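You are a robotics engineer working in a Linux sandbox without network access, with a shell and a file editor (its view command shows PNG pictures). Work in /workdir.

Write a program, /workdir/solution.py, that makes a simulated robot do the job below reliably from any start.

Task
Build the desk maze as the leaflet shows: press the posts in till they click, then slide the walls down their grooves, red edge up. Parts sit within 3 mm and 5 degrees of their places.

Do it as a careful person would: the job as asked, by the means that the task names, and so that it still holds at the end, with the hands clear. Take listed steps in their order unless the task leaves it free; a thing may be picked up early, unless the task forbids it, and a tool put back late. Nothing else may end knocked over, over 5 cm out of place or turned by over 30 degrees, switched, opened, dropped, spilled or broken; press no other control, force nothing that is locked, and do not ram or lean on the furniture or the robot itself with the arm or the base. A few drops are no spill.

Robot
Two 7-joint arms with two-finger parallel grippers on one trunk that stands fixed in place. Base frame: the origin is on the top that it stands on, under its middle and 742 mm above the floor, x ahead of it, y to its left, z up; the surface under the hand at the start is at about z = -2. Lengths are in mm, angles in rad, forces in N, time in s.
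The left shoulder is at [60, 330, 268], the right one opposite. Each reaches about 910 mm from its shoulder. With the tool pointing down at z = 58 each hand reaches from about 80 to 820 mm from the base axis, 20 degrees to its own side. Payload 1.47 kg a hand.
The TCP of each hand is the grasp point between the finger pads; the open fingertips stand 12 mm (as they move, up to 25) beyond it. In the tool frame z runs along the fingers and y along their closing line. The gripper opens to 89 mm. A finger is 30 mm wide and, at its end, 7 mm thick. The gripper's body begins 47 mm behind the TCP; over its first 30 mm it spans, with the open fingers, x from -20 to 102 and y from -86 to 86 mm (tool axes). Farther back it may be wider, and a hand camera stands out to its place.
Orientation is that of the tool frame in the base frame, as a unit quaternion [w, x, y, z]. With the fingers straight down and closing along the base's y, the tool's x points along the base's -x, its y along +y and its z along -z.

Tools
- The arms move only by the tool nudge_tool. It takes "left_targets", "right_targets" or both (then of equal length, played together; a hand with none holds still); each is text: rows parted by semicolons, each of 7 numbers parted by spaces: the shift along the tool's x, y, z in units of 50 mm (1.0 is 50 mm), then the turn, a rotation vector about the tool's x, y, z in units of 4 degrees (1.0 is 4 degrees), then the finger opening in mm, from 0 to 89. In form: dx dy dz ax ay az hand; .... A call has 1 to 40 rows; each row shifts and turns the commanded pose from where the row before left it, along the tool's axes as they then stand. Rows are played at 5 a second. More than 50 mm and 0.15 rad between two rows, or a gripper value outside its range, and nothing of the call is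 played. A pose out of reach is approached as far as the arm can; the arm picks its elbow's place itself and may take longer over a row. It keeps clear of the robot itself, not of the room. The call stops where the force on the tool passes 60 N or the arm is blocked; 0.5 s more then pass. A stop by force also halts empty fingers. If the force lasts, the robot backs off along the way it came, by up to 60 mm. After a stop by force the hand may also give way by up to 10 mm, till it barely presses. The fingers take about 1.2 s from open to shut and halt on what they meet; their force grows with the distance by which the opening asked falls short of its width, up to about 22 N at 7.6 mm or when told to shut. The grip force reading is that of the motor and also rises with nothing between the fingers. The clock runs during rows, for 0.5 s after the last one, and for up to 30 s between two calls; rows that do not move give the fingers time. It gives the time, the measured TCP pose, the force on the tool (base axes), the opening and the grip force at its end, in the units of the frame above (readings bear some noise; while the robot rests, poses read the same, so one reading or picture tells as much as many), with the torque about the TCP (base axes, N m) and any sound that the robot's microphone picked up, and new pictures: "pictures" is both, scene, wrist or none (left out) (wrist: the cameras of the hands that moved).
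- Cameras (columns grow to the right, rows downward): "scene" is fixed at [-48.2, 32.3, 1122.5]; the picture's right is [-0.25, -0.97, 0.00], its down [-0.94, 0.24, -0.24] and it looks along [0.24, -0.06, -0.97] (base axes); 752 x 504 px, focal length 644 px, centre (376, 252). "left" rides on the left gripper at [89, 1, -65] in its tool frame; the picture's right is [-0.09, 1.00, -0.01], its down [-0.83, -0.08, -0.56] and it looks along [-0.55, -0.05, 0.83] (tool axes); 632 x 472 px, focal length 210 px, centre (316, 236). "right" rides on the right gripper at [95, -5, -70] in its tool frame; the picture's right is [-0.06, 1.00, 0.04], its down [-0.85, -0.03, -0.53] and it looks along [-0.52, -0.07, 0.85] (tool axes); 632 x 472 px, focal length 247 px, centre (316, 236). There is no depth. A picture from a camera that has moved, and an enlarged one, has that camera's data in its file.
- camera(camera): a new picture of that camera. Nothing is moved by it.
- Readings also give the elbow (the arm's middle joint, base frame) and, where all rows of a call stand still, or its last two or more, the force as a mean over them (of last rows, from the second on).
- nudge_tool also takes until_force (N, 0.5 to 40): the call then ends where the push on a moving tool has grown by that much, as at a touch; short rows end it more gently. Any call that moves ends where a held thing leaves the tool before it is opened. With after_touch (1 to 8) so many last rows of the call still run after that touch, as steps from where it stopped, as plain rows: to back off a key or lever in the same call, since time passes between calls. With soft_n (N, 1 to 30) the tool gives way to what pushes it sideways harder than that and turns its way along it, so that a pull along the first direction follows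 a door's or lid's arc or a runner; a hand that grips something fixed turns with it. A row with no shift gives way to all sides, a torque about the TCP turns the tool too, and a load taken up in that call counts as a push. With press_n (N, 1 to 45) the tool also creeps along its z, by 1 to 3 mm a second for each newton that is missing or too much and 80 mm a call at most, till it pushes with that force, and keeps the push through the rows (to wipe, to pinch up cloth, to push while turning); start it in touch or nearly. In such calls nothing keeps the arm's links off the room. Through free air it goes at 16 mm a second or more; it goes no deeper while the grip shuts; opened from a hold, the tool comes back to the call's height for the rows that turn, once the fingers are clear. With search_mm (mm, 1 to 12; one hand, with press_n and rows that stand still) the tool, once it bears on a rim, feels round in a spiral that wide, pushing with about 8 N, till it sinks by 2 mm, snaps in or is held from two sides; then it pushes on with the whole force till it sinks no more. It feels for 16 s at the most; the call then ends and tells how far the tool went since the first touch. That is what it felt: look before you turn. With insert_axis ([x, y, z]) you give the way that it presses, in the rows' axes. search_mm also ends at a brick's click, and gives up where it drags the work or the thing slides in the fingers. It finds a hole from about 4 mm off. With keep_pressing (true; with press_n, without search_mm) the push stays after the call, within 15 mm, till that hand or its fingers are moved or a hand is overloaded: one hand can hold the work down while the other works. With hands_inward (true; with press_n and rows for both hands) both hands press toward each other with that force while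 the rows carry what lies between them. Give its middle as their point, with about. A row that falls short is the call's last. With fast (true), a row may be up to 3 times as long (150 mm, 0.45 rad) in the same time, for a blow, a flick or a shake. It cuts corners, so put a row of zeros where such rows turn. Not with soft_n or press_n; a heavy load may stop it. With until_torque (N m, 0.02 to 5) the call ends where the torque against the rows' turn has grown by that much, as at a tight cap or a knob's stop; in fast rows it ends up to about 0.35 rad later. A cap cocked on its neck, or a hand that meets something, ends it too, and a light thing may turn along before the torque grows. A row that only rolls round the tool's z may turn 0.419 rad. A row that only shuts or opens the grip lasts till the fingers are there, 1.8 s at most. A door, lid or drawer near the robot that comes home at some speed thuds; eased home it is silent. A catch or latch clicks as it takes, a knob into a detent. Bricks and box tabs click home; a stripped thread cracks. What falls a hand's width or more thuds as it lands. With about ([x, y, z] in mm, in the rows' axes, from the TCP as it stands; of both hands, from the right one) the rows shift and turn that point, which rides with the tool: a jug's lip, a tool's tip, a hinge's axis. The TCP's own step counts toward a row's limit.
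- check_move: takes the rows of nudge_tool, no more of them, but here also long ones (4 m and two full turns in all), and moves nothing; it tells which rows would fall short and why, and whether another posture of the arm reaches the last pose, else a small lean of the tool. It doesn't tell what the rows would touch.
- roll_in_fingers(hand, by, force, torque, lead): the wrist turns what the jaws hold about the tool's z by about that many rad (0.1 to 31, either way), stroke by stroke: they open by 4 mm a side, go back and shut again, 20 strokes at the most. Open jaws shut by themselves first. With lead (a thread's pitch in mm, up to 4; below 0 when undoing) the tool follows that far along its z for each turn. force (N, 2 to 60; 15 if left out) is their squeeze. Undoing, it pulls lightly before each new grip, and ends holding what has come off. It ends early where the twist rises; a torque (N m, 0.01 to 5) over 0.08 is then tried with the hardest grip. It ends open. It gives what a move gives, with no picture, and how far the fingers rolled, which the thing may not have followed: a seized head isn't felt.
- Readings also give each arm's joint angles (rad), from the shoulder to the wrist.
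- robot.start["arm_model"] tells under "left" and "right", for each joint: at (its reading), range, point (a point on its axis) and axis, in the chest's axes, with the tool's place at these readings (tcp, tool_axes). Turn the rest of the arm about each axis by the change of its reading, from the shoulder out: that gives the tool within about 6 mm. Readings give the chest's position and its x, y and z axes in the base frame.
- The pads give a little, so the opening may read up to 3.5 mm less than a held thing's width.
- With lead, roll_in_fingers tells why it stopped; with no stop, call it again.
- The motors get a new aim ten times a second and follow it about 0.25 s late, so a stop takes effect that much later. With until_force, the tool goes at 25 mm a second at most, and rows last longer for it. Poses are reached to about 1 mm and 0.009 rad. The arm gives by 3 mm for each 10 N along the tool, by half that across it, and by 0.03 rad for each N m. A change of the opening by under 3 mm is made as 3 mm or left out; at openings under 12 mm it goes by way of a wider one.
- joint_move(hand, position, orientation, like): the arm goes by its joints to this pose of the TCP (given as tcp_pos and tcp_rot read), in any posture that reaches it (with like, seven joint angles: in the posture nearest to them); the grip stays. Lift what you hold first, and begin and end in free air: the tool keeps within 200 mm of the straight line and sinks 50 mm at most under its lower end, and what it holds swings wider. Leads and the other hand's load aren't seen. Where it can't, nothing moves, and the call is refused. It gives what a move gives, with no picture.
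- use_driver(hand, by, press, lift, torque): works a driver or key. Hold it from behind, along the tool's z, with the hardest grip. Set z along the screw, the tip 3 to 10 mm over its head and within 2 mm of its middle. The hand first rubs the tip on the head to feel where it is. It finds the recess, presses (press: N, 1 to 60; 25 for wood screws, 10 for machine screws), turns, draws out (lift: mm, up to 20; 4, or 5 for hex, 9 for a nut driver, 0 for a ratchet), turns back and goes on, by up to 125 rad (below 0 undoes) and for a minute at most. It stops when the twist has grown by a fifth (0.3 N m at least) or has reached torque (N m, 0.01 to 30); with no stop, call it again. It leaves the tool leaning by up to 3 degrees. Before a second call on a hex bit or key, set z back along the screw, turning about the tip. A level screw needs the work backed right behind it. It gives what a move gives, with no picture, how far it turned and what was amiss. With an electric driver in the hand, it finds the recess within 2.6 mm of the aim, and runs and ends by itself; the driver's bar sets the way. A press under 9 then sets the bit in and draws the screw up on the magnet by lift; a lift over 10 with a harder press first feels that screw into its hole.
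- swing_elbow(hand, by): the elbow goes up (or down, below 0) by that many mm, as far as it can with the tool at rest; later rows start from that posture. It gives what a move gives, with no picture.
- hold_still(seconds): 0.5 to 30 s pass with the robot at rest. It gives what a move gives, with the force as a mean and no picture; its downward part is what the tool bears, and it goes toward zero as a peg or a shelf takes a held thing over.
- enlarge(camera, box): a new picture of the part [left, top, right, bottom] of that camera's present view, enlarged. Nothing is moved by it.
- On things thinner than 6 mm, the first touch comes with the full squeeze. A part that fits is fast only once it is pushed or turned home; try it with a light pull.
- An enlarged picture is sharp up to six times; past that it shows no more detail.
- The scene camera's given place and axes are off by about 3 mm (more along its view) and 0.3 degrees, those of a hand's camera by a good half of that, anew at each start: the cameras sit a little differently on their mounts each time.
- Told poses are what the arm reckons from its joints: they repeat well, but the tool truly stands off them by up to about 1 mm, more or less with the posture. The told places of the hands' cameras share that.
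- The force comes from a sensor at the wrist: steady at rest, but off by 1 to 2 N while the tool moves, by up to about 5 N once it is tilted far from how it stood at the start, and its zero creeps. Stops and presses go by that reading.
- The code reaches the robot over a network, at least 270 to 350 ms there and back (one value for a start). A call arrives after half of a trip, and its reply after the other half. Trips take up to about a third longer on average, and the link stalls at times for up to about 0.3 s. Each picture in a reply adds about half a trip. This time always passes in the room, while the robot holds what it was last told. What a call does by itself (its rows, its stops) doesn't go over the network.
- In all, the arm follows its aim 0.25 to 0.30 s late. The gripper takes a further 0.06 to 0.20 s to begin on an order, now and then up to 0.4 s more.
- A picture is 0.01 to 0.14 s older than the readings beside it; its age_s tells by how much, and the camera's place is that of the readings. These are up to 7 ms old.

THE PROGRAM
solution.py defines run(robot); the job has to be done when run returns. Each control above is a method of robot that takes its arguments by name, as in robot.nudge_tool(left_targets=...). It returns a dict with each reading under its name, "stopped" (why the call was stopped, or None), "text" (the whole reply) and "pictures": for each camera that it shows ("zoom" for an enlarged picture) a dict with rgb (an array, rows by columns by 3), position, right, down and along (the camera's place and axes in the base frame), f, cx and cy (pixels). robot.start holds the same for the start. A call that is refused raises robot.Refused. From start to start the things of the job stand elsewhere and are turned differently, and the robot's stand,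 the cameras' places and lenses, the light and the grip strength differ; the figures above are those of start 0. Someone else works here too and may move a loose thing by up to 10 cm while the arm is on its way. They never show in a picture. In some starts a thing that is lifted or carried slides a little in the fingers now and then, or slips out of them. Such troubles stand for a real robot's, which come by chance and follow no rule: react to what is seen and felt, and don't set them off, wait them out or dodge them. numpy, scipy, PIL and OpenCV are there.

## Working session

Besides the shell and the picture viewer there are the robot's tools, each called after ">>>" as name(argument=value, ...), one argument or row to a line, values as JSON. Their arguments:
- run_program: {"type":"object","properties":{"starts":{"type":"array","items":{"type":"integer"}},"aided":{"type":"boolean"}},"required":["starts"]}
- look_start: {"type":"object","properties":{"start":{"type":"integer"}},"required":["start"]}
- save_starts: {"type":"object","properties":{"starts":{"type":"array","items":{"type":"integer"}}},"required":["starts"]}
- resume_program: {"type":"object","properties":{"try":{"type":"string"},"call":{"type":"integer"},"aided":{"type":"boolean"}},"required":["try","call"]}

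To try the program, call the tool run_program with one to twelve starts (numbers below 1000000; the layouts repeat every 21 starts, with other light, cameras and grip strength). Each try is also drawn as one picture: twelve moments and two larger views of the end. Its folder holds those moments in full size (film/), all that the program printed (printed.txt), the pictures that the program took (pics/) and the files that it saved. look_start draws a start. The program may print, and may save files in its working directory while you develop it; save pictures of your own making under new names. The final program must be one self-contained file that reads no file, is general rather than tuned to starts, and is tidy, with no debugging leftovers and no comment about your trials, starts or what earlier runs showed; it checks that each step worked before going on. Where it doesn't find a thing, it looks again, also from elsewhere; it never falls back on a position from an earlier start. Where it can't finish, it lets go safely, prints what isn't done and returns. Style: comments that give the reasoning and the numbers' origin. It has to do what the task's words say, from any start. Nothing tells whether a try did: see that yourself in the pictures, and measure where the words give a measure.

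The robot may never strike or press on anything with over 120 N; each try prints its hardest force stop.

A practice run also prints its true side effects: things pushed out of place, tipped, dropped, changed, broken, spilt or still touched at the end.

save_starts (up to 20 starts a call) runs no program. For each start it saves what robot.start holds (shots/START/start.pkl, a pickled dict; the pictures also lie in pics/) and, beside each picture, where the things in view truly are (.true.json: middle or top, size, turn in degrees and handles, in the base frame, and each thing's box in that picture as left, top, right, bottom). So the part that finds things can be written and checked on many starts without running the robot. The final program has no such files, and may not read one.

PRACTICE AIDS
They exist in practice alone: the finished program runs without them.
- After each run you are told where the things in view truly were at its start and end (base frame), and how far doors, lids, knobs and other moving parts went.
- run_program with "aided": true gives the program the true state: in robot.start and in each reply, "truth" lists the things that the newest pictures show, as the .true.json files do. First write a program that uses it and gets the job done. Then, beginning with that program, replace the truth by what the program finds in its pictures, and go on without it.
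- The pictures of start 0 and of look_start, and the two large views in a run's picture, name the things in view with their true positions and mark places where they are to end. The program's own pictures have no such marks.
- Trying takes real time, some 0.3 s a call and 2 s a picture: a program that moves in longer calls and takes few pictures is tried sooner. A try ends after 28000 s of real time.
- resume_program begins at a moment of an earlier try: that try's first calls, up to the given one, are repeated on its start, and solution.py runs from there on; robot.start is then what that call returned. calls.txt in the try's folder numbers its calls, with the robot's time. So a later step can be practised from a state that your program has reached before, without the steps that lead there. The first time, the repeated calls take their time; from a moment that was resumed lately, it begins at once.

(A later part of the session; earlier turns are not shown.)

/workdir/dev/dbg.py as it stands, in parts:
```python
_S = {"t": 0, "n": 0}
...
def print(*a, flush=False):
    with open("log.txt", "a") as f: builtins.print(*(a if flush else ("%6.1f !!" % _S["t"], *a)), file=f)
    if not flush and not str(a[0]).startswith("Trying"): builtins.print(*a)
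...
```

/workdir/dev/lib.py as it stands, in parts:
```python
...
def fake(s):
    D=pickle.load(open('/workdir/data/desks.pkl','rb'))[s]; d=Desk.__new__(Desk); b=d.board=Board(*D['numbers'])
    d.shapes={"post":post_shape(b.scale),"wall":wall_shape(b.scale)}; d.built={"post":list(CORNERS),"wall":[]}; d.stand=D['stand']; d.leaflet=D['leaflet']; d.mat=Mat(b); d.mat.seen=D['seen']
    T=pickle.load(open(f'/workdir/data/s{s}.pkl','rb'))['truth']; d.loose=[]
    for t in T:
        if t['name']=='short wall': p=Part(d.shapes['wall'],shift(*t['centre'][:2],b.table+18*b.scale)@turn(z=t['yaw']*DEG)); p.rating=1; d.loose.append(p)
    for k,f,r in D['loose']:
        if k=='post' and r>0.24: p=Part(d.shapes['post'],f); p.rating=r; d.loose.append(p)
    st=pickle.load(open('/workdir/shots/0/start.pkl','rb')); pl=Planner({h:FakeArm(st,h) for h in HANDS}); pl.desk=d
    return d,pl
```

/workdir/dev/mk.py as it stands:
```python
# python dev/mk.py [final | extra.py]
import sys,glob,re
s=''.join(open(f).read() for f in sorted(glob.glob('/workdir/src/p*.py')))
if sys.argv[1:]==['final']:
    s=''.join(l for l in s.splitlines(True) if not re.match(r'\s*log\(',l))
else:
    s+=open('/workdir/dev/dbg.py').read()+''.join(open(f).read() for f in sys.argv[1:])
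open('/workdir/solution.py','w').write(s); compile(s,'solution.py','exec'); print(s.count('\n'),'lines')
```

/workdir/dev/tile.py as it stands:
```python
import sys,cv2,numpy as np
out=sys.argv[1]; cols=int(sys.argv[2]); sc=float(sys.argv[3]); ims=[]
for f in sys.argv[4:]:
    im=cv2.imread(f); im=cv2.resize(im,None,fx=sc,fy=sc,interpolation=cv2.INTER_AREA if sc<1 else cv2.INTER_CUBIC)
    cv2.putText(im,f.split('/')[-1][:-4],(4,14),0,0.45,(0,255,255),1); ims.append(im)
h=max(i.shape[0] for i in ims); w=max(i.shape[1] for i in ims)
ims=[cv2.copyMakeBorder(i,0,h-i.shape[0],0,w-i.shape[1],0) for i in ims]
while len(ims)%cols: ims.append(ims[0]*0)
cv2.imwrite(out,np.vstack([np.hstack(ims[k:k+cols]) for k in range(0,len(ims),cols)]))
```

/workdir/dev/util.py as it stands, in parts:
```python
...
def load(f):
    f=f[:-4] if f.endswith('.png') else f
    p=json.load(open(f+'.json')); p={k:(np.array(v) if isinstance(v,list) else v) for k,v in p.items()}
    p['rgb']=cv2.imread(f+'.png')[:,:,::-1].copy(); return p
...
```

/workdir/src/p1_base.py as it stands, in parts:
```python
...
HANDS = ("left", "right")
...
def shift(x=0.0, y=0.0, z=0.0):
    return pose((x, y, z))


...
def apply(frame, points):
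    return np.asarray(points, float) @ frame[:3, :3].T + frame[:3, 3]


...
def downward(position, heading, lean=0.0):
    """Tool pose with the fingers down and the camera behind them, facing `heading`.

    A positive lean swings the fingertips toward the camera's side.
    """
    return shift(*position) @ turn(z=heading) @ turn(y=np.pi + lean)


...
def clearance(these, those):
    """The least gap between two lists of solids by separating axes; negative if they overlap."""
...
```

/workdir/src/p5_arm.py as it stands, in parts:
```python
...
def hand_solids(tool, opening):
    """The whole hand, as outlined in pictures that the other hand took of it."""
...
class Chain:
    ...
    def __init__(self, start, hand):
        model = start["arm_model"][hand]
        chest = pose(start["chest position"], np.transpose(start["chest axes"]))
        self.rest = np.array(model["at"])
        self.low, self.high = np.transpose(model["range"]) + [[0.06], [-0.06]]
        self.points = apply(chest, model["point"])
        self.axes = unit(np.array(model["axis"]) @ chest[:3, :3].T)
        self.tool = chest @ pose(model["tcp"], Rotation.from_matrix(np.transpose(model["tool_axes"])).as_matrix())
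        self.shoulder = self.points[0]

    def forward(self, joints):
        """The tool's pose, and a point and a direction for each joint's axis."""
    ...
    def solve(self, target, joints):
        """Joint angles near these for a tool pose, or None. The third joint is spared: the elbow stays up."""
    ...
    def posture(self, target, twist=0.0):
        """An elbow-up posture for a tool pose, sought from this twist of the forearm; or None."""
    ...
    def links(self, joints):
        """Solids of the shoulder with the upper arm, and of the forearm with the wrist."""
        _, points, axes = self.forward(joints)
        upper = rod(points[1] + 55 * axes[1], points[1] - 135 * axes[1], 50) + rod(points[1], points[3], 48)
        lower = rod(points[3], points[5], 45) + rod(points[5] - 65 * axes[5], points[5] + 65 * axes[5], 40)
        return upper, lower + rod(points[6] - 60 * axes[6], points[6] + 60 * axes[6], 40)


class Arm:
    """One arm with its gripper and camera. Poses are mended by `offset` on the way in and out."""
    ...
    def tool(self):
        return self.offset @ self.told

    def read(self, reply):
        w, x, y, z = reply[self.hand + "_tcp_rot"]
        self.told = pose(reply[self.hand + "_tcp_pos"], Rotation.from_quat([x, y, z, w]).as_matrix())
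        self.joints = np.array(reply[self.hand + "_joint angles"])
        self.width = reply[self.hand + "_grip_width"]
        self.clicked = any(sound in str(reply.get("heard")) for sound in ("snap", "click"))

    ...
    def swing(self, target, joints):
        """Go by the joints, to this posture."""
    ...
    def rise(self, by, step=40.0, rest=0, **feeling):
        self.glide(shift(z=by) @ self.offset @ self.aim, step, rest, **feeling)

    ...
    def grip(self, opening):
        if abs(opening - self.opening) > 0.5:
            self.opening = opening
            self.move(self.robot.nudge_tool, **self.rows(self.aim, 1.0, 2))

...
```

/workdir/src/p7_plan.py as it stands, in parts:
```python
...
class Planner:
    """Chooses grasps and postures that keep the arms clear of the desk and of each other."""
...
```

```bash
cd /workdir/runs; cut -c1-150 013_start45/log.txt | grep -v "take \|gripped\|examine\|fetch" | awk 'NR>2' | head -150
```

```text
 129.5 inspect post 1.40 [0.79 0.01 0.55] [-0.00 -0.15 -0.05] 0.59 d002
 129.5 inspect post 6.00 [1.61 -0.02 0.61] [-0.01 -2.64 -0.03] 0.64 d003
 129.5 inspect post 16.00 [-3.53 -0.37 -2.02] [-0.00 18.5 0.06] 0.69 d004
 143.6 taken 11.20 [0.41 -0.10 0.02] [0.02 0.04 0.19] 
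 153.3 inspect post 1.40 [-0.44 -0.33 -0.97] [0.01 0.40 -0.04] 0.86 d005
 153.3 socket (1,0) [-0.59 0.56 0.00] 
 156.7 settled [0.01 0.23 14.0] [0.01 0.02 0.04] 
 159.5 touched [0.21 0.33 0.54] 
 161.8   .. [284.7, 93.4, 52.2] stopped in row 5 (right hand): the force on the tool changed by as much as was asked; the commanded pose now lies on t
 161.8 pressed 15.00 True [0.46 0.18 -0.76] [0.12 -0.10 0.04] 
 165.1 sits post [0.45 0.74 0.00] -0.07 0.88 1.00 d006
 165.1 BUILT post (1,0) 
 189.4 inspect post 1.40 [0.57 0.44 0.75] [0.00 -0.23 -0.12] 0.53 d008
 189.4 inspect post 6.00 [-0.17 0.44 1.69] [0.00 -2.06 -0.11] 0.72 d009
 189.4 inspect post 16.00 [-5.90 0.38 2.28] [-0.01 10.7 0.04] 0.82 d010
 198.5 taken 11.20 [0.01 0.23 0.30] [0.12 0.12 0.23] 
 208.0 inspect post 1.40 [0.15 -0.00 0.31] [0.01 -0.39 0.00] 0.72 d011
 208.0 inspect post 6.00 [-0.21 0.01 0.27] [0.00 -1.96 -0.01] 0.79 d012
 208.0 socket (2,0) [0.01 1.18 0.00] 
 214.8 settled [-0.53 0.29 9.34] [0.16 0.04 -0.21] 
 217.1 touched [0.27 -0.11 0.64] 
 219.1   .. [273.3, 4.2, 53.0] stopped in row 5 (left hand): the force on the tool changed by as much as was asked; the commanded pose now lies on the
 219.1 pressed 15.00 True [0.22 0.23 -0.86] [0.02 -0.30 -0.21] 
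 222.3 sits post [-0.55 0.15 0.00] 0.02 0.57 1.00 d013
 222.3 BUILT post (2,0) 
 245.0 inspect post 1.40 [0.44 0.11 0.31] [0.00 -0.45 -0.13] 0.73 d015
 245.0 inspect post 6.00 [-0.86 0.11 1.52] [0.00 -1.79 -0.16] 0.75 d016
 253.4 taken 11.20 [0.34 0.13 0.14] [-0.17 0.16 0.13] 
 263.3 inspect post 1.40 [0.26 -0.21 -0.07] [-0.01 0.03 -0.00] 0.91 d017
 263.3 socket (0,1) [1.58 1.07 0.00] 
 266.7 settled [0.17 0.03 13.6] [0.00 0.02 0.02] 
 269.4 touched [0.07 0.13 -0.24] 
 271.3   .. [385.3, 168.5, 52.0] stopped in row 4 (left hand): the force on the tool changed by as much as was asked; the commanded pose now lies on t
 271.3 pressed 15.00 True [0.27 0.13 -1.64] [0.00 0.02 0.02] 
 274.5 sits post [1.53 -0.59 0.00] 0.18 1.66 1.00 d018
 287.9 pushed -0.29 
 289.0 BUILT post (0,1) 
 312.2 inspect post 1.40 [0.05 0.14 -0.12] [0.00 -0.48 -0.15] 0.77 d020
 322.2 taken 11.20 [-0.12 0.12 -0.23] [-0.14 0.08 0.24] 
 331.7 inspect post 1.40 [0.63 -0.11 0.24] [-0.00 0.09 -0.00] 0.89 d021
 331.7 socket (1,1) [3.48 -0.39 0.00] 
 338.3 settled [-0.96 -0.18 9.48] [-0.09 0.45 0.14] 
 340.6 touched [-0.66 -0.28 -0.82] 
 342.6 pressed 15.00 False [-0.16 -1.09 -0.82] [-0.09 0.45 0.14] 
 344.6   .. [375.8, 78.0, 52.0]  heard=snap F=[-7.0, 5.4, 23.7] w=11.2
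 344.6 pressed 28.00 True [0.55 -1.29 -2.32] [-0.11 0.22 0.02] 
 348.8 sits post [0.87 -1.21 0.00] 0.20 1.52 1.00 d022
 348.8 BUILT post (1,1) 
 371.8 inspect post 1.40 [0.31 0.72 0.23] [0.00 0.02 -0.08] 0.59 d024
 371.8 inspect post 6.00 [1.24 0.68 0.18] [-0.00 -2.30 -0.06] 0.61 d025
 371.8 inspect post 16.00 [-2.62 0.29 -2.61] [-0.00 17.0 0.08] 0.64 d026
 383.1 taken 11.20 [-0.42 -0.14 0.10] [0.17 0.09 -0.07] 
 392.6 inspect post 1.40 [-1.18 -0.14 -1.29] [0.01 0.12 -0.03] 0.87 d027
 392.6 socket (2,1) [2.17 -1.73 0.00] 
 397.1 settled [-0.12 0.06 12.2] [-0.02 -0.08 0.03] 
 399.7 touched [0.18 -0.04 0.54] 
 401.8 pressed 15.00 False [0.83 0.41 0.44] [0.09 -0.20 0.03] 
 403.9   .. [364.8, -7.7, 51.7]  heard=snap F=[-6.3, -5.6, 24.5] w=11.2
 403.9 pressed 28.00 True [1.13 0.66 -0.86] [-0.02 -0.19 0.14] 
 407.9 sits post [0.34 0.23 0.00] 0.10 0.42 1.00 d028
 407.9 BUILT post (2,1) 
 420.4 !! Trying again: there is no post where one was seen
 439.8 inspect post 1.40 [0.26 -0.72 0.13] [0.00 0.26 -0.07] 0.81 d031
 448.0 taken 11.20 [0.59 -0.01 0.13] [0.05 -0.12 0.02] 
 460.0 inspect post 1.40 [1.24 0.06 0.80] [0.01 0.17 -0.01] 0.90 d032
 460.0 socket (3,1) [2.26 -1.90 0.00] 
 466.6 settled [-0.48 0.08 8.36] [-0.01 0.06 0.47] 
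 469.0 touched [-0.13 0.17 -0.24] 
 470.8   .. [353.4, -95.7, 52.9] stopped in row 4 (right hand): the force on the tool changed by as much as was asked; the commanded pose now lies on 
 470.8 pressed 15.00 True [0.73 0.77 -1.73] [-0.02 -0.17 0.47] 
 474.0 sits post [1.34 0.43 0.00] 0.33 1.45 1.00 d033
 474.0 BUILT post (3,1) 
 496.4 inspect post 1.40 [0.28 0.34 0.01] [0.00 0.23 0.03] 0.82 d035
 504.4 taken 11.20 [-0.35 -0.13 0.00] [0.05 0.03 0.05] 
 516.4 inspect post 1.40 [1.06 0.15 0.61] [-0.01 0.11 0.00] 0.90 d036
 516.4 socket (1,2) [5.43 -1.49 0.00] 
 523.2 settled [-0.47 -0.31 9.75] [-0.25 -0.19 -0.21] 
 525.4 touched [-0.07 -0.42 -0.15] 
 527.4   .. [464.9, 66.6, 52.9] stopped in row 4 (left hand): the force on the tool changed by as much as was asked; the commanded pose now lies on th
 527.4 pressed 15.00 True [0.69 -1.02 -1.55] [-0.26 -0.30 -0.10] 
 530.8 sits post [1.25 -0.80 0.00] 0.08 1.49 1.00 d037
 530.8 BUILT post (1,2) 
 558.8 inspect post 1.40 [0.08 0.09 -0.15] [0.00 0.02 0.01] 0.43 d039
 558.8 inspect post 6.00 [3.11 0.17 -0.87] [0.00 -5.09 -0.01] 0.52 d040
 558.8 inspect post 16.00 [4.18 0.21 -1.52] [0.00 -5.49 -0.04] 0.70 d041
 569.8 taken 11.20 [0.04 -0.06 0.22] [0.05 0.06 0.04] 
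 579.3 inspect post 1.40 [-1.11 -0.35 -1.17] [0.01 0.14 -0.02] 0.36 d042
 579.3 inspect post 6.00 [-3.08 -0.36 -5.17] [0.03 5.17 -0.02] 0.78 d043
 579.3 socket (2,2) [4.83 -2.31 0.00] 
 585.1 settled [-0.24 0.01 10.9] [0.07 0.04 0.02] 
 587.5 touched [0.16 0.11 0.90] 
 589.5   .. [449.9, -19.4, 50.7] stopped in row 5 (right hand): the force on the tool changed by as much as was asked; the commanded pose now lies on 
 589.5 pressed 15.00 True [0.11 0.15 -0.49] [0.18 -0.08 0.02] 
 593.1 sits post [0.13 0.34 0.00] -0.04 0.37 1.00 d044
 593.1 BUILT post (2,2) 
 620.9 inspect wall 1.40 [-0.10 0.15 0.41] [0.02 0.21 -0.20] 0.89 d046
 620.9 tops ((1,0),(1,1)) ([5.08 0.42 -0.28],[5.00 -0.14 -0.28]) 
 627.5 settled [-0.55 -0.47 35.2] [0.11 0.07 0.13] 
 631.3 lowered [0.45 -0.27 -0.37] 
 634.8 sits wall [0.17 0.08 0.00] 0.02 0.19 0.66 d047
 634.8 BUILT wall ((1,0),(1,1)) 
 661.6 inspect wall 1.40 [0.42 -0.26 0.48] [0.02 0.25 -0.08] 0.88 d049
 661.6 !! Trying again: the posts are not where they were
 672.2 board again [372.9 35.7 10.7 -1.71 0.92] 
 679.0 inspect wall 1.40 [0.07 0.87 -0.07] [0.02 0.02 0.01] 0.86 d050
 679.0 tops ((2,1),(2,2)) ([0.52 -0.60 -0.28],[0.26 -0.63 -0.28]) 
 685.7 settled [0.02 -0.08 35.2] [-0.07 0.35 0.13] 
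 689.3 lowered [-0.18 0.12 -0.01] 
 692.7 sits wall [-0.74 0.52 0.01] -0.16 0.98 0.87 d051
 692.7 BUILT wall ((2,1),(2,2)) 
 713.6 inspect wall 1.40 [0.43 -0.29 0.76] [-0.00 0.18 0.02] 0.87 d053
 713.6 tops ((0,2),(1,2)) ([-0.39 -0.26 -0.28],[-0.34 0.08 -0.28]) 
 717.0 settled [-0.22 -0.23 39.6] [-0.12 0.18 -0.08] 
 721.0 lowered [0.14 0.16 -0.33] 
 724.6 sits wall [-0.20 0.73 0.01] 0.49 0.99 0.79 d054
 724.6 BUILT wall ((0,2),(1,2)) 
 746.9 inspect wall 1.40 [-0.23 0.36 0.07] [0.01 0.13 -0.08] 0.91 d056
 746.9 tops ((1,2),(2,2)) ([-0.13 0.13 -0.28],[-0.18 0.45 -0.28]) 
 753.5 settled [0.43 0.04 35.4] [0.20 -0.09 -0.25] 
 757.3 lowered [0.26 0.22 0.01] 
 760.8 sits wall [-0.82 -0.31 0.01] 0.00 0.88 0.71 d057
 760.8 BUILT wall ((1,2),(2,2)) 
 785.4 inspect wall 1.40 [0.27 -0.09 0.31] [-0.01 0.32 -0.10] 0.64 d059
 785.4 inspect wall 6.00 [0.93 -0.09 -0.17] [-0.01 0.79 -0.13] 0.68 d060
 785.4 inspect wall 16.00 [-12.9 0.23 -4.60] [0.01 20.7 0.14] 0.54 d061
 785.4 tops ((2,2),(3,2)) ([-1.66 -1.02 -0.28],[-1.51 -0.53 -0.28]) 
 793.2 settled [0.15 -0.27 34.8] [0.42 0.08 -0.46] 
 796.7 lowered [0.35 -0.44 -0.05] 
 800.1 sits wall [0.11 0.11 0.00] -0.72 0.63 0.72 d062
 800.1 BUILT wall ((2,2),(3,2)) 
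 822.5 inspect wall 1.40 [0.50 0.43 0.94] [0.00 0.20 0.02] 0.83 d064
 822.5 tops ((0,0),(0,1)) ([0.15 1.30 -0.28],[-0.51 1.50 -0.28]) 
 829.4 settled [0.86 0.47 35.3] [-0.01 -0.04 0.05] 
 833.1 lowered [0.55 -0.23 -0.46] 
 836.7 sits wall [0.44 0.62 0.00] -0.22 0.91 0.70 d065
 836.7 BUILT wall ((0,0),(0,1)) 
 859.8 inspect wall 1.40 [0.32 -0.04 -0.08] [-0.01 -0.06 -0.00] 0.87 d067
 859.8 tops ((3,0),(3,1)) ([-1.88 1.26 -0.28],[-2.02 1.13 -0.28]) 
 864.2 settled [-0.01 0.20 38.4] [0.02 0.18 0.13] 
 865.9 lowered [0.73 -0.65 33.5] 
 872.4   .. [306.2, -90.2, 50.7] stopped in row 4 (left hand): it sank and bears again, or is held from two sides; the commanded pose is now the measu
 872.4 !!          >> the left tool went since the first touch: [-3.1, 0.4, -33.2]
 872.4 searched [-2.66 -0.70 -0.04] 
 875.9 sits wall [-2.31 -1.07 0.00] -0.04 2.57 0.62 d068
 888.7 pushed -0.39 
 889.8 BUILT wall ((3,0),(3,1)) 
 917.2 inspect wall 1.40 [0.36 -0.09 0.61] [-0.01 0.18 0.03] 0.86 d070
 917.2 tops ((0,1),(0,2)) ([-0.29 -0.35 -0.28],[-0.90 -0.58 -0.28]) 
 923.8 settled [-0.13 -0.40 35.4] [-0.45 0.34 0.20] 
 927.6 lowered [0.17 -0.70 0.24] 
```

```bash
cd /workdir/runs; cut -c1-150 013_start45/log.txt | awk '$1>930' | uniq -f1 | head -40; echo; cut -c1-170 013_start43/log.txt | grep -v "take \|gripped\|examine\|fetch\|inspect\|taken\|touched\|settled\|BUILT" | uniq -f1| head -70; head -1 013_start45/log.txt
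```

```text
 931.0 sits wall [-0.13 -0.98 0.00] 0.72 1.50 0.68 d071
 931.0 BUILT wall ((0,1),(0,2)) 
 931.0 fetch wall [181.4 -218.5 12.5] 1.53 left 1.12 (False,0,0.00,0,6.00) 0 [1.35 0.40 0.00 1.79 -0.00 0.95 0.21] 
 938.0 examine wall [180.1 -219.3 12.5] [-0.23 0.19 0.02] (1.00) d072
 938.0 take left 1.13 (False,0,0.00,0,6.00) 0 
 941.4 !!          >> left hand out of reach, approached as far as the arm can: row 1 (row 1: the arm would meet the other arm; short by 17.0 mm and 0
 941.4 !! Trying again: the left hand fell short
 941.4 fetch wall [232.8 396.3 12.5] 1.68 left 1.16 (False,1,-0.26,0,6.00) 0 [-0.40 -0.68 0.00 2.87 0.03 1.21 0.08] 
 944.2 !! Trying again: the left hand fell short
 944.2 fetch wall [560.8 -237.2 12.5] 1.68 right 1.19 (False,0,0.00,0,6.00) 0 [0.18 0.24 -0.00 2.02 0.00 0.88 2.78] 
 954.0 examine wall [561.0 -237.1 12.7] [-0.11 0.11 0.15] (1.00) d073
 954.0 take right 1.19 (False,0,0.00,0,6.00) 0 
 962.7 gripped 0.30 11.20 11.07 [-0.35 -0.04 0.07] 
 972.2 inspect wall 1.40 [-0.09 0.37 -0.01] [0.00 0.06 -0.01] 0.64 d074
 972.2 inspect wall 6.00 [-0.33 0.37 0.19] [0.00 -0.07 -0.00] 0.64 d075
 972.2 inspect wall 16.00 [-1.69 0.43 -4.22] [-0.00 9.52 -0.06] 0.40 d076
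 972.2 tops ((3,1),(3,2)) ([-2.28 -1.66 -0.28],[-2.76 -1.89 -0.28]) 
 980.0 settled [0.26 0.20 35.0] [-0.02 -0.24 -0.14] 
 983.9 lowered [0.06 -0.51 -0.20] 
 987.4 sits wall [0.58 -0.11 0.00] -0.40 0.71 0.90 d077
 987.4 BUILT wall ((3,1),(3,2)) 
 987.4 fetch wall [202.8 237.9 12.5] 1.68 left 2.17 (False,0,-0.14,0,6.00) 0 [0.75 -0.33 0.07 2.68 2.99 -0.84 2.00] 
 999.9 examine wall [201.3 237.6 12.5] [-1.49 -0.24 0.01] (1.00) d078
 999.9 take left 2.16 (False,0,-0.14,0,6.00) 0 
1009.3 gripped 0.09 11.20 11.07 [0.01 0.34 -0.35] 
1011.4 !! Trying again: the left arm refused a move: it found no way there; nothing moved
1019.6 set down [373.4 267.1 35.6] 
1019.6 !! Trying again: the left arm refused a move: it found no way there; nothing moved
1021.7 set down [373.4 267.1 35.6] 
1021.7 !! Trying again: the left arm refused a move: it found no way there; nothing moved
1023.7 set down [373.4 267.1 35.6] 
1023.7 !! Trying again: the left arm refused a move: it found no way there; nothing moved
1025.8 set down [373.4 267.1 35.6] 
1025.8 !! Trying again: the left arm refused a move: it found no way there; nothing moved
1027.9 set down [373.4 267.1 35.6] 
1027.9 !! Trying again: the left arm refused a move: it found no way there; nothing moved
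1030.0 set down [373.4 267.1 35.6] 
1030.0 !! Trying again: the left arm refused a move: it found no way there; nothing moved
1032.0 set down [373.4 267.1 35.6] 
1032.0 !! Trying again: the left arm refused a move: it found no way there; nothing moved

  83.4 board [357.8 -4.39 10.6 -1.68 0.98] (10.73,10.53) (([0.04 -0.44 -0.10],[-0.22 0.16 -0.17]),([-0.04 0.44 0.10],[0.44 -0.34 0.27])) 
  96.2 plan (((1,0),(1,1)),((2,1),(2,2))) 
 124.2   .. [339.8, 26.8, 139.2] stopped (left hand): the held thing left the tool; the commanded pose is now the measured one heard=None F=[0.6, 0.6, 0.4] w=0.0
 124.2 !!          >> stopped (left hand): the held thing left the tool; the commanded pose is now the measured one
 124.2 !! Trying again: stopped (left hand): the held thing left the tool; the commanded pose is now the measured one
 125.9 !! A post has slipped out of the left hand.
 177.4 socket (1,0) [0.56 -0.14 0.00] 
 185.5   .. [270.3, 53.1, 56.4] stopped in row 5 (left hand): the force on the tool changed by as much as was asked; the commanded pose now lies on the row's line heard=s
 185.5 pressed 15.00 True [-0.34 -0.14 0.37] [-0.02 -0.30 0.06] 
 189.0 sits post [-0.25 0.18 0.00] 0.08 0.32 1.00 d005
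 231.6 socket (2,0) [0.22 0.32 0.00] 
 242.8   .. [259.0, -40.2, 55.9] stopped in row 5 (right hand): the force on the tool changed by as much as was asked; the commanded pose now lies on the row's lin heard=
 242.8 pressed 15.00 True [-0.01 -0.04 0.07] [0.01 0.05 -0.04] 
 246.3 sits post [0.11 0.15 0.00] -0.05 0.19 1.00 d009
 291.8 socket (0,1) [0.60 -0.63 0.00] 
 300.3   .. [374.3, 135.7, 57.1] stopped in row 5 (right hand): the force on the tool changed by as much as was asked; the commanded pose now lies on the row's lin heard=
 300.3 pressed 15.00 True [0.62 0.34 0.56] [0.12 -0.15 0.09] 
 303.7 sits post [-0.19 0.24 0.00] 0.02 0.31 1.00 d013
 346.1 socket (1,1) [0.13 0.09 0.00] 
 357.3   .. [363.0, 42.4, 56.4] stopped in row 4 (left hand): the force on the tool changed by as much as was asked; the commanded pose now lies on the row's line heard=s
 357.3 pressed 15.00 True [-0.28 -0.34 0.58] [0.03 0.08 -0.41] 
 360.9 sits post [-0.14 -0.07 0.00] -0.24 0.19 1.00 d018
 363.5 !! Trying again: the left arm refused a move: it found no way there; nothing moved
 375.1 !! Trying again: there is no post where one was seen
 375.1 !! Trying again: the left arm refused a move: it found no way there; nothing moved
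 406.3 set down [342.8 -229.0 22.6] 
 462.6 socket (2,1) [0.23 0.20 0.00] 
 473.8   .. [352.6, -51.0, 58.8] stopped in row 5 (left hand): the force on the tool changed by as much as was asked; the commanded pose now lies on the row's line heard=
 473.8 pressed 15.00 True [0.56 -0.31 0.50] [0.20 -0.21 0.17] 
 477.4 sits post [0.08 -0.05 0.00] 0.15 0.11 1.00 d026
 505.0 !! Trying again: the right arm refused a move: it found no way there; nothing moved
 514.5 set down [342.8 -236.7 22.3] 
 514.5 !! Trying again: the right arm refused a move: it found no way there; nothing moved
 516.7 set down [342.8 -236.7 22.3] 
 516.7 !! Trying again: the right arm refused a move: it found no way there; nothing moved
 518.8 set down [342.8 -236.7 22.3] 
 518.8 !! Trying again: the right arm refused a move: it found no way there; nothing moved
 521.1 set down [342.8 -236.7 22.3] 
 521.1 !! Trying again: the right arm refused a move: it found no way there; nothing moved
 523.4 set down [342.8 -236.7 22.3] 
 523.4 !! Trying again: the right arm refused a move: it found no way there; nothing moved
 525.6 set down [342.8 -236.7 22.3] 
 525.6 !! Trying again: the right arm refused a move: it found no way there; nothing moved
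 528.1 set down [342.8 -236.7 22.3] 
 528.1 !! Trying again: the right arm refused a move: it found no way there; nothing moved
 530.3 set down [342.8 -236.7 22.3] 
 530.3 !! Trying again: the right arm refused a move: it found no way there; nothing moved
 532.5 set down [342.8 -236.7 22.3] 
 532.5 !! Trying again: the right arm refused a move: it found no way there; nothing moved
 534.7 set down [342.8 -236.7 22.3] 
 534.7 !! Trying again: the right arm refused a move: it found no way there; nothing moved
 536.9 set down [342.8 -236.7 22.3] 
 536.9 !! Trying again: the right arm refused a move: it found no way there; nothing moved
 539.2 set down [342.8 -236.7 22.3] 
 539.2 !! Trying again: the right arm refused a move: it found no way there; nothing moved
 541.4 set down [342.8 -236.7 22.3] 
 541.4 !! Trying again: the right arm refused a move: it found no way there; nothing moved
 543.5 set down [342.8 -236.7 22.3] 
 543.5 !! Trying again: the right arm refused a move: it found no way there; nothing moved
 545.7 set down [342.8 -236.7 22.3] 
 545.7 !! Trying again: the right arm refused a move: it found no way there; nothing moved
 547.9 set down [342.8 -236.7 22.3] 
 547.9 !! Trying again: the right arm refused a move: it found no way there; nothing moved
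 550.1 set down [342.8 -236.7 22.3] 
 550.1 !! Trying again: the right arm refused a move: it found no way there; nothing moved
 552.2 set down [342.8 -236.7 22.3] 
 552.2 !! Trying again: the right arm refused a move: it found no way there; nothing moved
 554.5 set down [342.8 -236.7 22.3] 
 554.5 !! Trying again: the right arm refused a move: it found no way there; nothing moved
 556.9 set down [342.8 -236.7 22.3] 
  82.3 board [367.5 36.4 10.7 -1.70 0.92] (10.63,10.73) (([0.51 1.34 0.05],[-1.31 -0.35 3.40]),([-0.50 -1.34 -0.05],[1.96 -0.02 -2.50])) 
```

```bash
cd /workdir/runs; ls 013_start45/film; python -c "
import cv2
im=cv2.imread('013_start45/film.png'); print(im.shape); h=im.shape[0]
cv2.imwrite('../view/a.png',im[int(h*0.5):])"; grep -n "124\.\|12[0-3]\.\|11[5-9]\." 013_start43/calls.txt | cut -c1-200 | head
```

```text
00_0s.png
01_49s.png
02_106s.png
03_138s.png
04_194s.png
05_273s.png
06_379s.png
07_523s.png
08_721s.png
09_842s.png
10_984s.png
11_1095s.png
(1000, 1280, 3)
46:46 115.7 s nudge_tool
47:47 117.4 s nudge_tool
48:48 119.6 s nudge_tool
49:49 124.2 s joint_move
```

View /workdir/view/a.png

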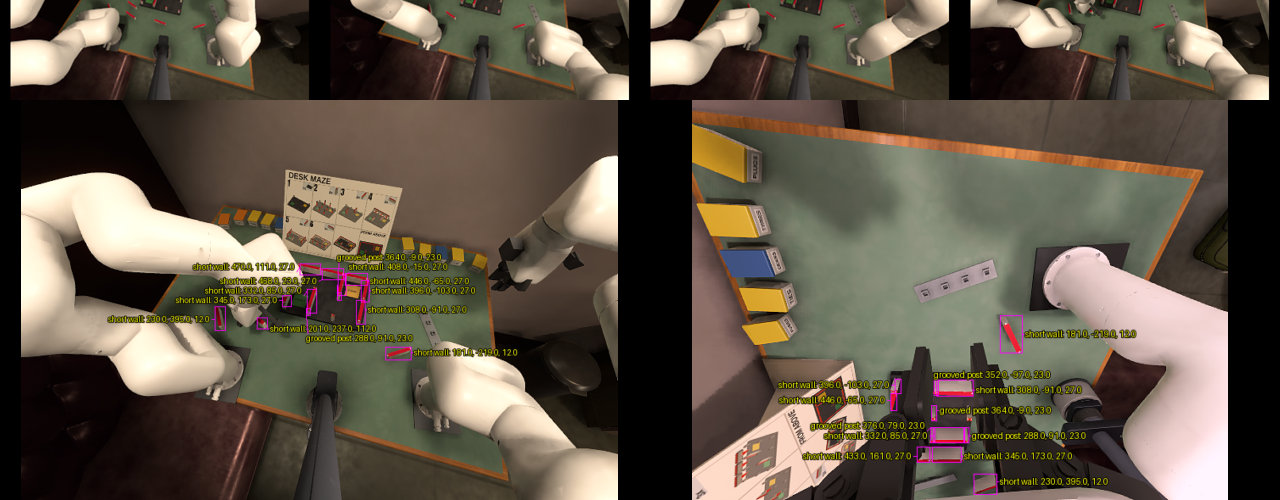

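```bash
cd /workdir/dev; grep -h "fetch" ../runs/013_start43/log.txt | tail -6 | cut -c1-150; cat > t10.py <<'E'
exec(open('lib.py').read())
d,pl=fake(24); a=pl.arms['left']; c=a.chain
def show(q0,q1):
    P=np.array([c.forward(q)[0][:3,3] for q in np.linspace(q0,q1,21)]); L=np.linspace(P[0],P[-1],50)
    print('dev',np.linalg.norm(P[:,None]-L,axis=2).min(1).max().round(),'sink',(min(P[0,2],P[-1,2])-P[:,2].min()).round(),'self',min(clearance(hand_solids(c.forward(q)[0],12),c.links(q)[0]) for q in np.linspace(q0,q1,21)),'fore',min(clearance(hand_solids(c.forward(q)[0],12)[-1:],c.links(q)[1][:4]) for q in np.linspace(q0,q1,21)))
q0=np.array([0.75,-0.33,0.07,2.68,2.99,-0.84,2.00])
for y in range(4):
    q1=c.posture(downward((373,267,135),y*np.pi/2))
    if q1 is not None: print(q1); show(q0,q1)
print('rest'); show(pl.rests['left'][0][1],q0)
q=np.array([1.35,0.40,0.00,1.79,-0.00,0.95,0.21]); r=pl.arms['right']
def dist(q):
    _,p,_=c.forward(q); out=[]
    for t,qq in pl.rests['right']:
        T,p2,_=r.chain.forward(qq); T1=c.forward(q)[0]
        A=np.vstack([np.linspace(x,y,20) for x,y in zip([p[1],p[3],p[5],p[6]],[p[3],p[5],p[6],T1[:3,3]])]+[np.linspace(apply(T1,(0,0,-80)),apply(T1,(95,0,-80)),20)])
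        B=np.vstack([np.linspace(x,y,20) for x,y in zip([p2[1]*[1,1,0],p2[1],p2[3],p2[5],p2[6]],[p2[1],p2[3],p2[5],p2[6],T[:3,3]])])
        D=np.linalg.norm(A[:,None]-B,axis=2); i,j=np.unravel_index(D.argmin(),D.shape); out.append((D.min().round(),i/20,j/20))
    print(out)
T=c.forward(q)[0]; print(T[:3,3])
for dz in (0,-30,-90): dist(c.solve(shift(z=dz)@T,q))
print([x[0][:3,3] for x in pl.rests['right']])
E
python t10.py
```

```text
 368.2 fetch post [377.8 187.1 0.81] 0.57 left 5.62 (False,0,0.00,15,6.00) 0 [0.39 -0.23 -0.00 2.57 -0.00 0.80 -2.40] 
 375.1 fetch post [84.0 -172.5 0.81] 0.54 left 5.91 (False,1,0.00,-12,3.00) 0 [1.54 0.24 -0.00 2.02 -0.00 0.88 2.24] 
 375.1 fetch post [84.0 -172.5 0.81] 0.54 left 6.96 (False,0,0.14,-19,6.00) 1 [1.51 0.20 0.00 2.10 0.16 0.76 -1.05] 
 381.0 fetch post [486.4 -127.0 0.81] 0.46 right 7.71 (False,1,0.00,0,3.00) 0 [0.44 0.13 0.00 2.17 0.00 0.84 -1.65] 
 420.1 fetch post [342.8 -224.1 0.81] 2.00 right 0.60 (False,0,0.00,-15,6.00) 0 [0.31 -0.47 -0.00 2.77 0.00 0.84 1.88] 
 477.4 fetch post [84.0 -172.5 0.81] 0.54 right 8.13 (False,0,-0.14,-15,6.00) 0 [1.73 -0.57 0.03 2.83 2.99 -0.81 1.15] 
[ 0.2  -0.38 -0.    2.7  -0.    0.82 -2.94]
dev 159.0 sink 0.0 self 30 fore 30
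[ 0.2  -0.38 -0.    2.7  -0.    0.82 -1.37]
dev 159.0 sink 0.0 self 30 fore 30
[ 0.2  -0.38  0.    2.7  -0.    0.82  0.2 ]
dev 159.0 sink 0.0 self 30 fore 30
[ 0.2  -0.38 -0.    2.7  -0.    0.82  1.77]
dev 159.0 sink 0.0 self 30 fore 30
rest
dev 285.0 sink 0.0 self 30 fore 30
[ 183.09 -219.22  134.98]
[(np.float64(146.0), np.float64(4.95), np.float64(4.95)), (np.float64(158.0), np.float64(4.5), np.float64(0.75)), (np.float64(156.0), np.float64(2.95), np.float64(1.2))]
[(np.float64(158.0), np.float64(4.5), np.float64(0.65)), (np.float64(158.0), np.float64(4.5), np.float64(0.65)), (np.float64(158.0), np.float64(4.5), np.float64(0.65))]
[(np.float64(158.0), np.float64(4.5), np.float64(0.45)), (np.float64(158.0), np.float64(4.5), np.float64(0.45)), (np.float64(158.0), np.float64(4.5), np.float64(0.45))]
[array([ 301.22, -394.82,  300.  ]), array([ 236.51, -506.89,  300.  ]), array([ 124.44, -571.59,  300.  ])]
```

```bash
cd /workdir/dev; awk '$2>497 && $2<508' ../runs/013_start43/calls.txt; grep -h "^ 50[0-9]\|^ 49" ../runs/013_start43/log.txt | cut -c1-140|head -5; python - <<'E'
import pickle,numpy as np
st=pickle.load(open('/workdir/shots/0/start.pkl','rb'))
M={k:st[k] for k in ('arm_model','chest position','chest axes')}
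open('model.py','w').write('\n_M='+repr(M).replace('array','np.array')+'\n')
E
cat > e5.py <<'E'

def run(robot):
    robot.start.update(_M); a=Arm(robot,'right'); c=a.chain; q0=a.joints.copy(); P=builtins.print
    P(q0,a.tool[:3,3],a.width)
    def go(name,q):
        t=c.forward(q)[0]; t0=_S['t']
        try: a.swing(t,q); P(name,'ok',t[:3,3].round(),np.abs(a.joints-q).max().round(2),round(_S['t']-t0,1)); return True
        except Trouble as e: P(name,'NO',t[:3,3].round(),str(e)[-40:]); return False
    q1=c.posture(downward((342,-236,140),0.0)); P(q1)
    for f in (0.02,0.25,0.5,0.75,1):
        if go('frac %.2f'%f,q0+f*(q1-q0)): go(' back',q0) or (go('  half',q0+f/2*(q1-q0)) and go('  back',q0))
    pl=Planner({h:a if h=='right' else Arm(robot,h) for h in HANDS})
    if go('rest',pl.rests['right'][0][1]): go('back',q0)
    for f in (0.25,0.5,0.75,1): go('step %.2f'%f,q0+f*(q1-q0))
    go('in',q0)
E
python mk.py model.py e5.py
```

```text
244 497.1 s nudge_tool
245 497.5 s check_move
246 500.8 s nudge_tool
247 502.8 s nudge_tool
248 505.0 s nudge_tool
249 507.3 s nudge_tool
 492.1 examine post [90.5 -168.2 0.89] [0.88 0.58 0.08] (0.87,0.29) d027
 492.1 take right 7.47 (False,0,-0.14,-9,6.00) 0 
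 502.8 gripped -0.48 11.60 11.79 [-0.04 -0.25 -0.77] 
 505.0 !! Trying again: the right arm refused a move: it found no way there; nothing moved
 507.3 !! Trying again: the right arm refused a move: it found no way there; nothing moved
1771 lines
```

>>> resume_program(
  try="013_start43",
  call=248,
)

```text
start 43: the program ran to its end; ended at 517 s after 15 calls; force stops 0; side effects: dm post is still touched; picture: runs/014_start43/film.png
truly, at the start (base frame, mm): short wall middle [123.0, 42.0, 12.0], turned -128.0 degrees; short wall middle [215.0, -253.0, 12.0], turned -108.0 degrees; short wall middle [210.0, 258.0, 12.0], turned 1.0 degrees; short wall middle [165.0, -66.0, 12.0], turned -94.0 degrees; short wall middle [223.0, 499.0, 12.0], turned -54.0 degrees; short wall middle [583.0, 263.0, 12.0], turned -5.0 degrees; short wall middle [416.0, -282.0, 12.0], turned -100.0 degrees; short wall middle [413.0, 269.0, 12.0], turned -151.0 degrees; short wall middle [499.0, -298.0, 12.0], turned -167.0 degrees; short wall middle [183.0, 194.0, 12.0], turned -157.0 degrees; short wall middle [107.0, -234.0, 12.0], turned 0.0 degrees; grooved post middle [376.0, 183.0, 1.0], turned -177.0 degrees; grooved post middle [539.0, 400.0, 1.0], turned 161.0 degrees; grooved post middle [357.0, 438.0, 1.0], turned 93.0 degrees; grooved post middle [330.0, 307.0, 1.0], turned -90.0 degrees; grooved post middle [383.0, -251.0, 1.0], turned -139.0 degrees
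truly, at the end (base frame, mm): short wall middle [123.0, 42.0, 12.0], turned -128.0 degrees; short wall middle [215.0, -253.0, 12.0], turned -108.0 degrees; short wall middle [210.0, 258.0, 12.0], turned 1.0 degrees; short wall middle [165.0, -66.0, 12.0], turned -94.0 degrees; short wall middle [223.0, 499.0, 12.0], turned -54.0 degrees; short wall middle [417.0, -490.0, 12.0], turned 136.0 degrees; short wall middle [583.0, 263.0, 12.0], turned -5.0 degrees; short wall middle [416.0, -282.0, 12.0], turned -100.0 degrees; short wall middle [413.0, 269.0, 12.0], turned -151.0 degrees; short wall middle [499.0, -298.0, 12.0], turned -167.0 degrees; short wall middle [183.0, 194.0, 12.0], turned -157.0 degrees; short wall middle [107.0, -234.0, 12.0], turned 0.0 degrees; grooved post middle [376.0, 183.0, 1.0], turned -177.0 degrees; grooved post middle [374.0, 136.0, 24.0], turned 174.0 degrees; grooved post middle [259.0, -40.0, 24.0], turned 173.0 degrees; grooved post middle [344.0, 58.0, 16.0], turned 85.0 degrees
[ 1.76 -0.55 -0.05  2.82  2.94 -0.81  1.1 ] [  80.8 -177.4  135.6] 11.6
[ 0.32 -0.48  0.    2.76  0.    0.86 -2.82]
frac 0.02 ok [  96. -167.  136.] 0.03 502.5
 back ok [  81. -178.  135.] 0.06 1.3
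frac 0.25 ok [248. -65. 180.] 0.01 2.3
 back ok [  81. -178.  135.] 0.06 2.3
frac 0.50 NO [332. -21. 229.] ve: it found no way there; nothing moved
frac 0.75 NO [353. -66. 199.] ve: it found no way there; nothing moved
frac 1.00 NO [ 342. -236.  140.] ve: it found no way there; nothing moved
rest NO [ 301. -395.  300.] ve: it found no way there; nothing moved
step 0.25 ok [248. -65. 180.] 0.01 4.6
step 0.50 NO [332. -21. 229.] ve: it found no way there; nothing moved
step 0.75 NO [353. -66. 199.] ve: it found no way there; nothing moved
step 1.00 NO [ 342. -236.  140.] ve: it found no way there; nothing moved
in ok [  81. -178.  135.] 0.06 3.4
```

```bash
cd /workdir/dev; cat > e5.py <<'E'

def run(robot):
    robot.start.update(_M); a=Arm(robot,'right'); c=a.chain; q0=a.joints.copy(); P=builtins.print
    P(robot.start['left_tcp_pos'])
    def go(name,q):
        t=c.forward(q)[0]; t0=_S['t']
        try: a.swing(t,q); P(name,'ok',np.abs(a.joints-q).max().round(2),round(_S['t']-t0,1),end='; '); return True
        except Trouble as e: P(name,'NO',end='; '); return False
    q1=c.posture(downward((342,-236,140),0.0))
    for f in (0.3,0.35,0.4,0.45,0.55,0.6,0.7,1): go('s%.2f'%f,q0+f*(q1-q0))
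    go('in',q0); P()
    q2=q1.copy(); q2[6]=q0[6]
    for f in (0.25,0.5,0.75,1): go('j7fix%.2f'%f,q0+f*(q2-q0))
    go('in',q0); P()
    q2[6]=2.9
    for f in (1,0.5,1): go('j7pos%.2f'%f,q0+f*(q2-q0))
    go('in',q0); P()
    q=q0.copy(); q[0]=0.3; go('j1',q); q[3]=2.2; go('j4',q); q[5]=0; go('j6',q); q[4]=1.5; go('j5',q); q[4]=0; go('j5',q); go('q1',q1)
    go('in',q0); P()
    a.rise(-100); a.grip(30); a.rise(100)
    go('empty q1',q1); go('in',q0)
    pl=Planner({h:a if h=='right' else Arm(robot,h) for h in HANDS})
    go('rest',pl.rests['right'][0][1])
E
python mk.py model.py e5.py
```

```text
1779 lines
```

>>> resume_program(
  try="013_start43",
  call=248,
)

```text
start 43: the program ran to its end; ended at 568 s after 33 calls; force stops 0; side effects: none; picture: runs/015_start43/film.png
truly, at the start (base frame, mm): short wall middle [123.0, 42.0, 12.0], turned -128.0 degrees; short wall middle [215.0, -253.0, 12.0], turned -108.0 degrees; short wall middle [210.0, 258.0, 12.0], turned 1.0 degrees; short wall middle [165.0, -66.0, 12.0], turned -94.0 degrees; short wall middle [223.0, 499.0, 12.0], turned -54.0 degrees; short wall middle [583.0, 263.0, 12.0], turned -5.0 degrees; short wall middle [416.0, -282.0, 12.0], turned -100.0 degrees; short wall middle [413.0, 269.0, 12.0], turned -151.0 degrees; short wall middle [499.0, -298.0, 12.0], turned -167.0 degrees; short wall middle [183.0, 194.0, 12.0], turned -157.0 degrees; short wall middle [107.0, -234.0, 12.0], turned 0.0 degrees; grooved post middle [376.0, 183.0, 1.0], turned -177.0 degrees; grooved post middle [539.0, 400.0, 1.0], turned 161.0 degrees; grooved post middle [357.0, 438.0, 1.0], turned 93.0 degrees; grooved post middle [330.0, 307.0, 1.0], turned -90.0 degrees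; grooved post middle [383.0, -251.0, 1.0], turned -139.0 degrees
truly, at the end (base frame, mm): short wall middle [123.0, 42.0, 12.0], turned -128.0 degrees; short wall middle [215.0, -253.0, 12.0], turned -108.0 degrees; short wall middle [210.0, 258.0, 12.0], turned 1.0 degrees; short wall middle [165.0, -66.0, 12.0], turned -94.0 degrees; short wall middle [223.0, 499.0, 12.0], turned -54.0 degrees; short wall middle [417.0, -490.0, 12.0], turned 136.0 degrees; short wall middle [583.0, 263.0, 12.0], turned -5.0 degrees; short wall middle [416.0, -282.0, 12.0], turned -100.0 degrees; short wall middle [413.0, 269.0, 12.0], turned -151.0 degrees; short wall middle [499.0, -298.0, 12.0], turned -167.0 degrees; short wall middle [183.0, 194.0, 12.0], turned -157.0 degrees; short wall middle [107.0, -234.0, 12.0], turned 0.0 degrees; grooved post middle [376.0, 183.0, 1.0], turned -177.0 degrees; grooved post middle [374.0, 136.0, 24.0], turned 174.0 degrees; grooved post middle [259.0, -40.0, 24.0], turned 173.0 degrees; grooved post middle [344.0, 58.0, 16.0], turned 85.0 degrees
[301.4, 395.0, 300.0]
s0.30 ok 0.03 503.8; s0.35 ok 0.06 1.3; s0.40 ok 0.08 1.3; s0.45 ok 0.04 1.5; s0.55 ok 0.01 1.6; s0.60 ok 0.01 1.4; s0.70 ok 0.01 1.5; s1.00 ok 0.0 2.6; in NO; 
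j7fix0.25 NO; j7fix0.50 ok 0.05 7.1; j7fix0.75 ok 0.02 1.9; j7fix1.00 ok 0.02 1.9; in NO; 
j7pos1.00 ok 0.0 3.7; j7pos0.50 ok 0.05 2.8; j7pos1.00 ok 0.01 2.8; in NO; 
j1 NO; j4 NO; j6 NO; j5 ok 0.04 4.9; j5 ok 0.03 2.8; q1 ok 0.01 5.9; in NO; 
empty q1 ok 0.02 1.2; in ok 0.06 5.6; rest ok 0.01 5.7;
```

```bash
cd /workdir/dev; grep -h -B1 "no post where" ../runs/013_*/log.txt | cut -c1-150; python tile.py ../view/a.png 2 1 ../runs/013_start43/d019.jpg ../runs/013_start45/d029.jpg; grep -h examine ../runs/013_*/log.txt | awk '{print $3,$(NF-1)}' | tr '\n' ' '
```

```text
 375.1 examine post [372.4 182.1 0.83] [2.11 0.63 0.02] (0.15,0.12) d019
 375.1 !! Trying again: there is no post where one was seen
--
 420.4 examine post [534.1 368.2 1.47] [-4.21 6.59 0.02] (0.17,0.08) d029
 420.4 !! Trying again: there is no post where one was seen
post (0.90,0.29) post (0.92,0.28) post (0.95,0.49) post (0.93,0.39) post (0.95,0.28) post (0.15,0.12) post (0.77,0.27) post (0.95,0.27) post (0.87,0.29) post (0.94,0.25) post (0.94,0.25) post (0.90,0.24) post (0.93,0.25) post (0.93,0.26) post (0.17,0.08) post (0.91,0.46) post (0.92,0.28) post (0.92,0.26) wall (0.93) wall (1.00) wall (1.00) wall (1.00) wall (1.00) wall (1.00) wall (1.00) wall (0.73) wall (1.00) wall (1.00) wall (1.00) 
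```

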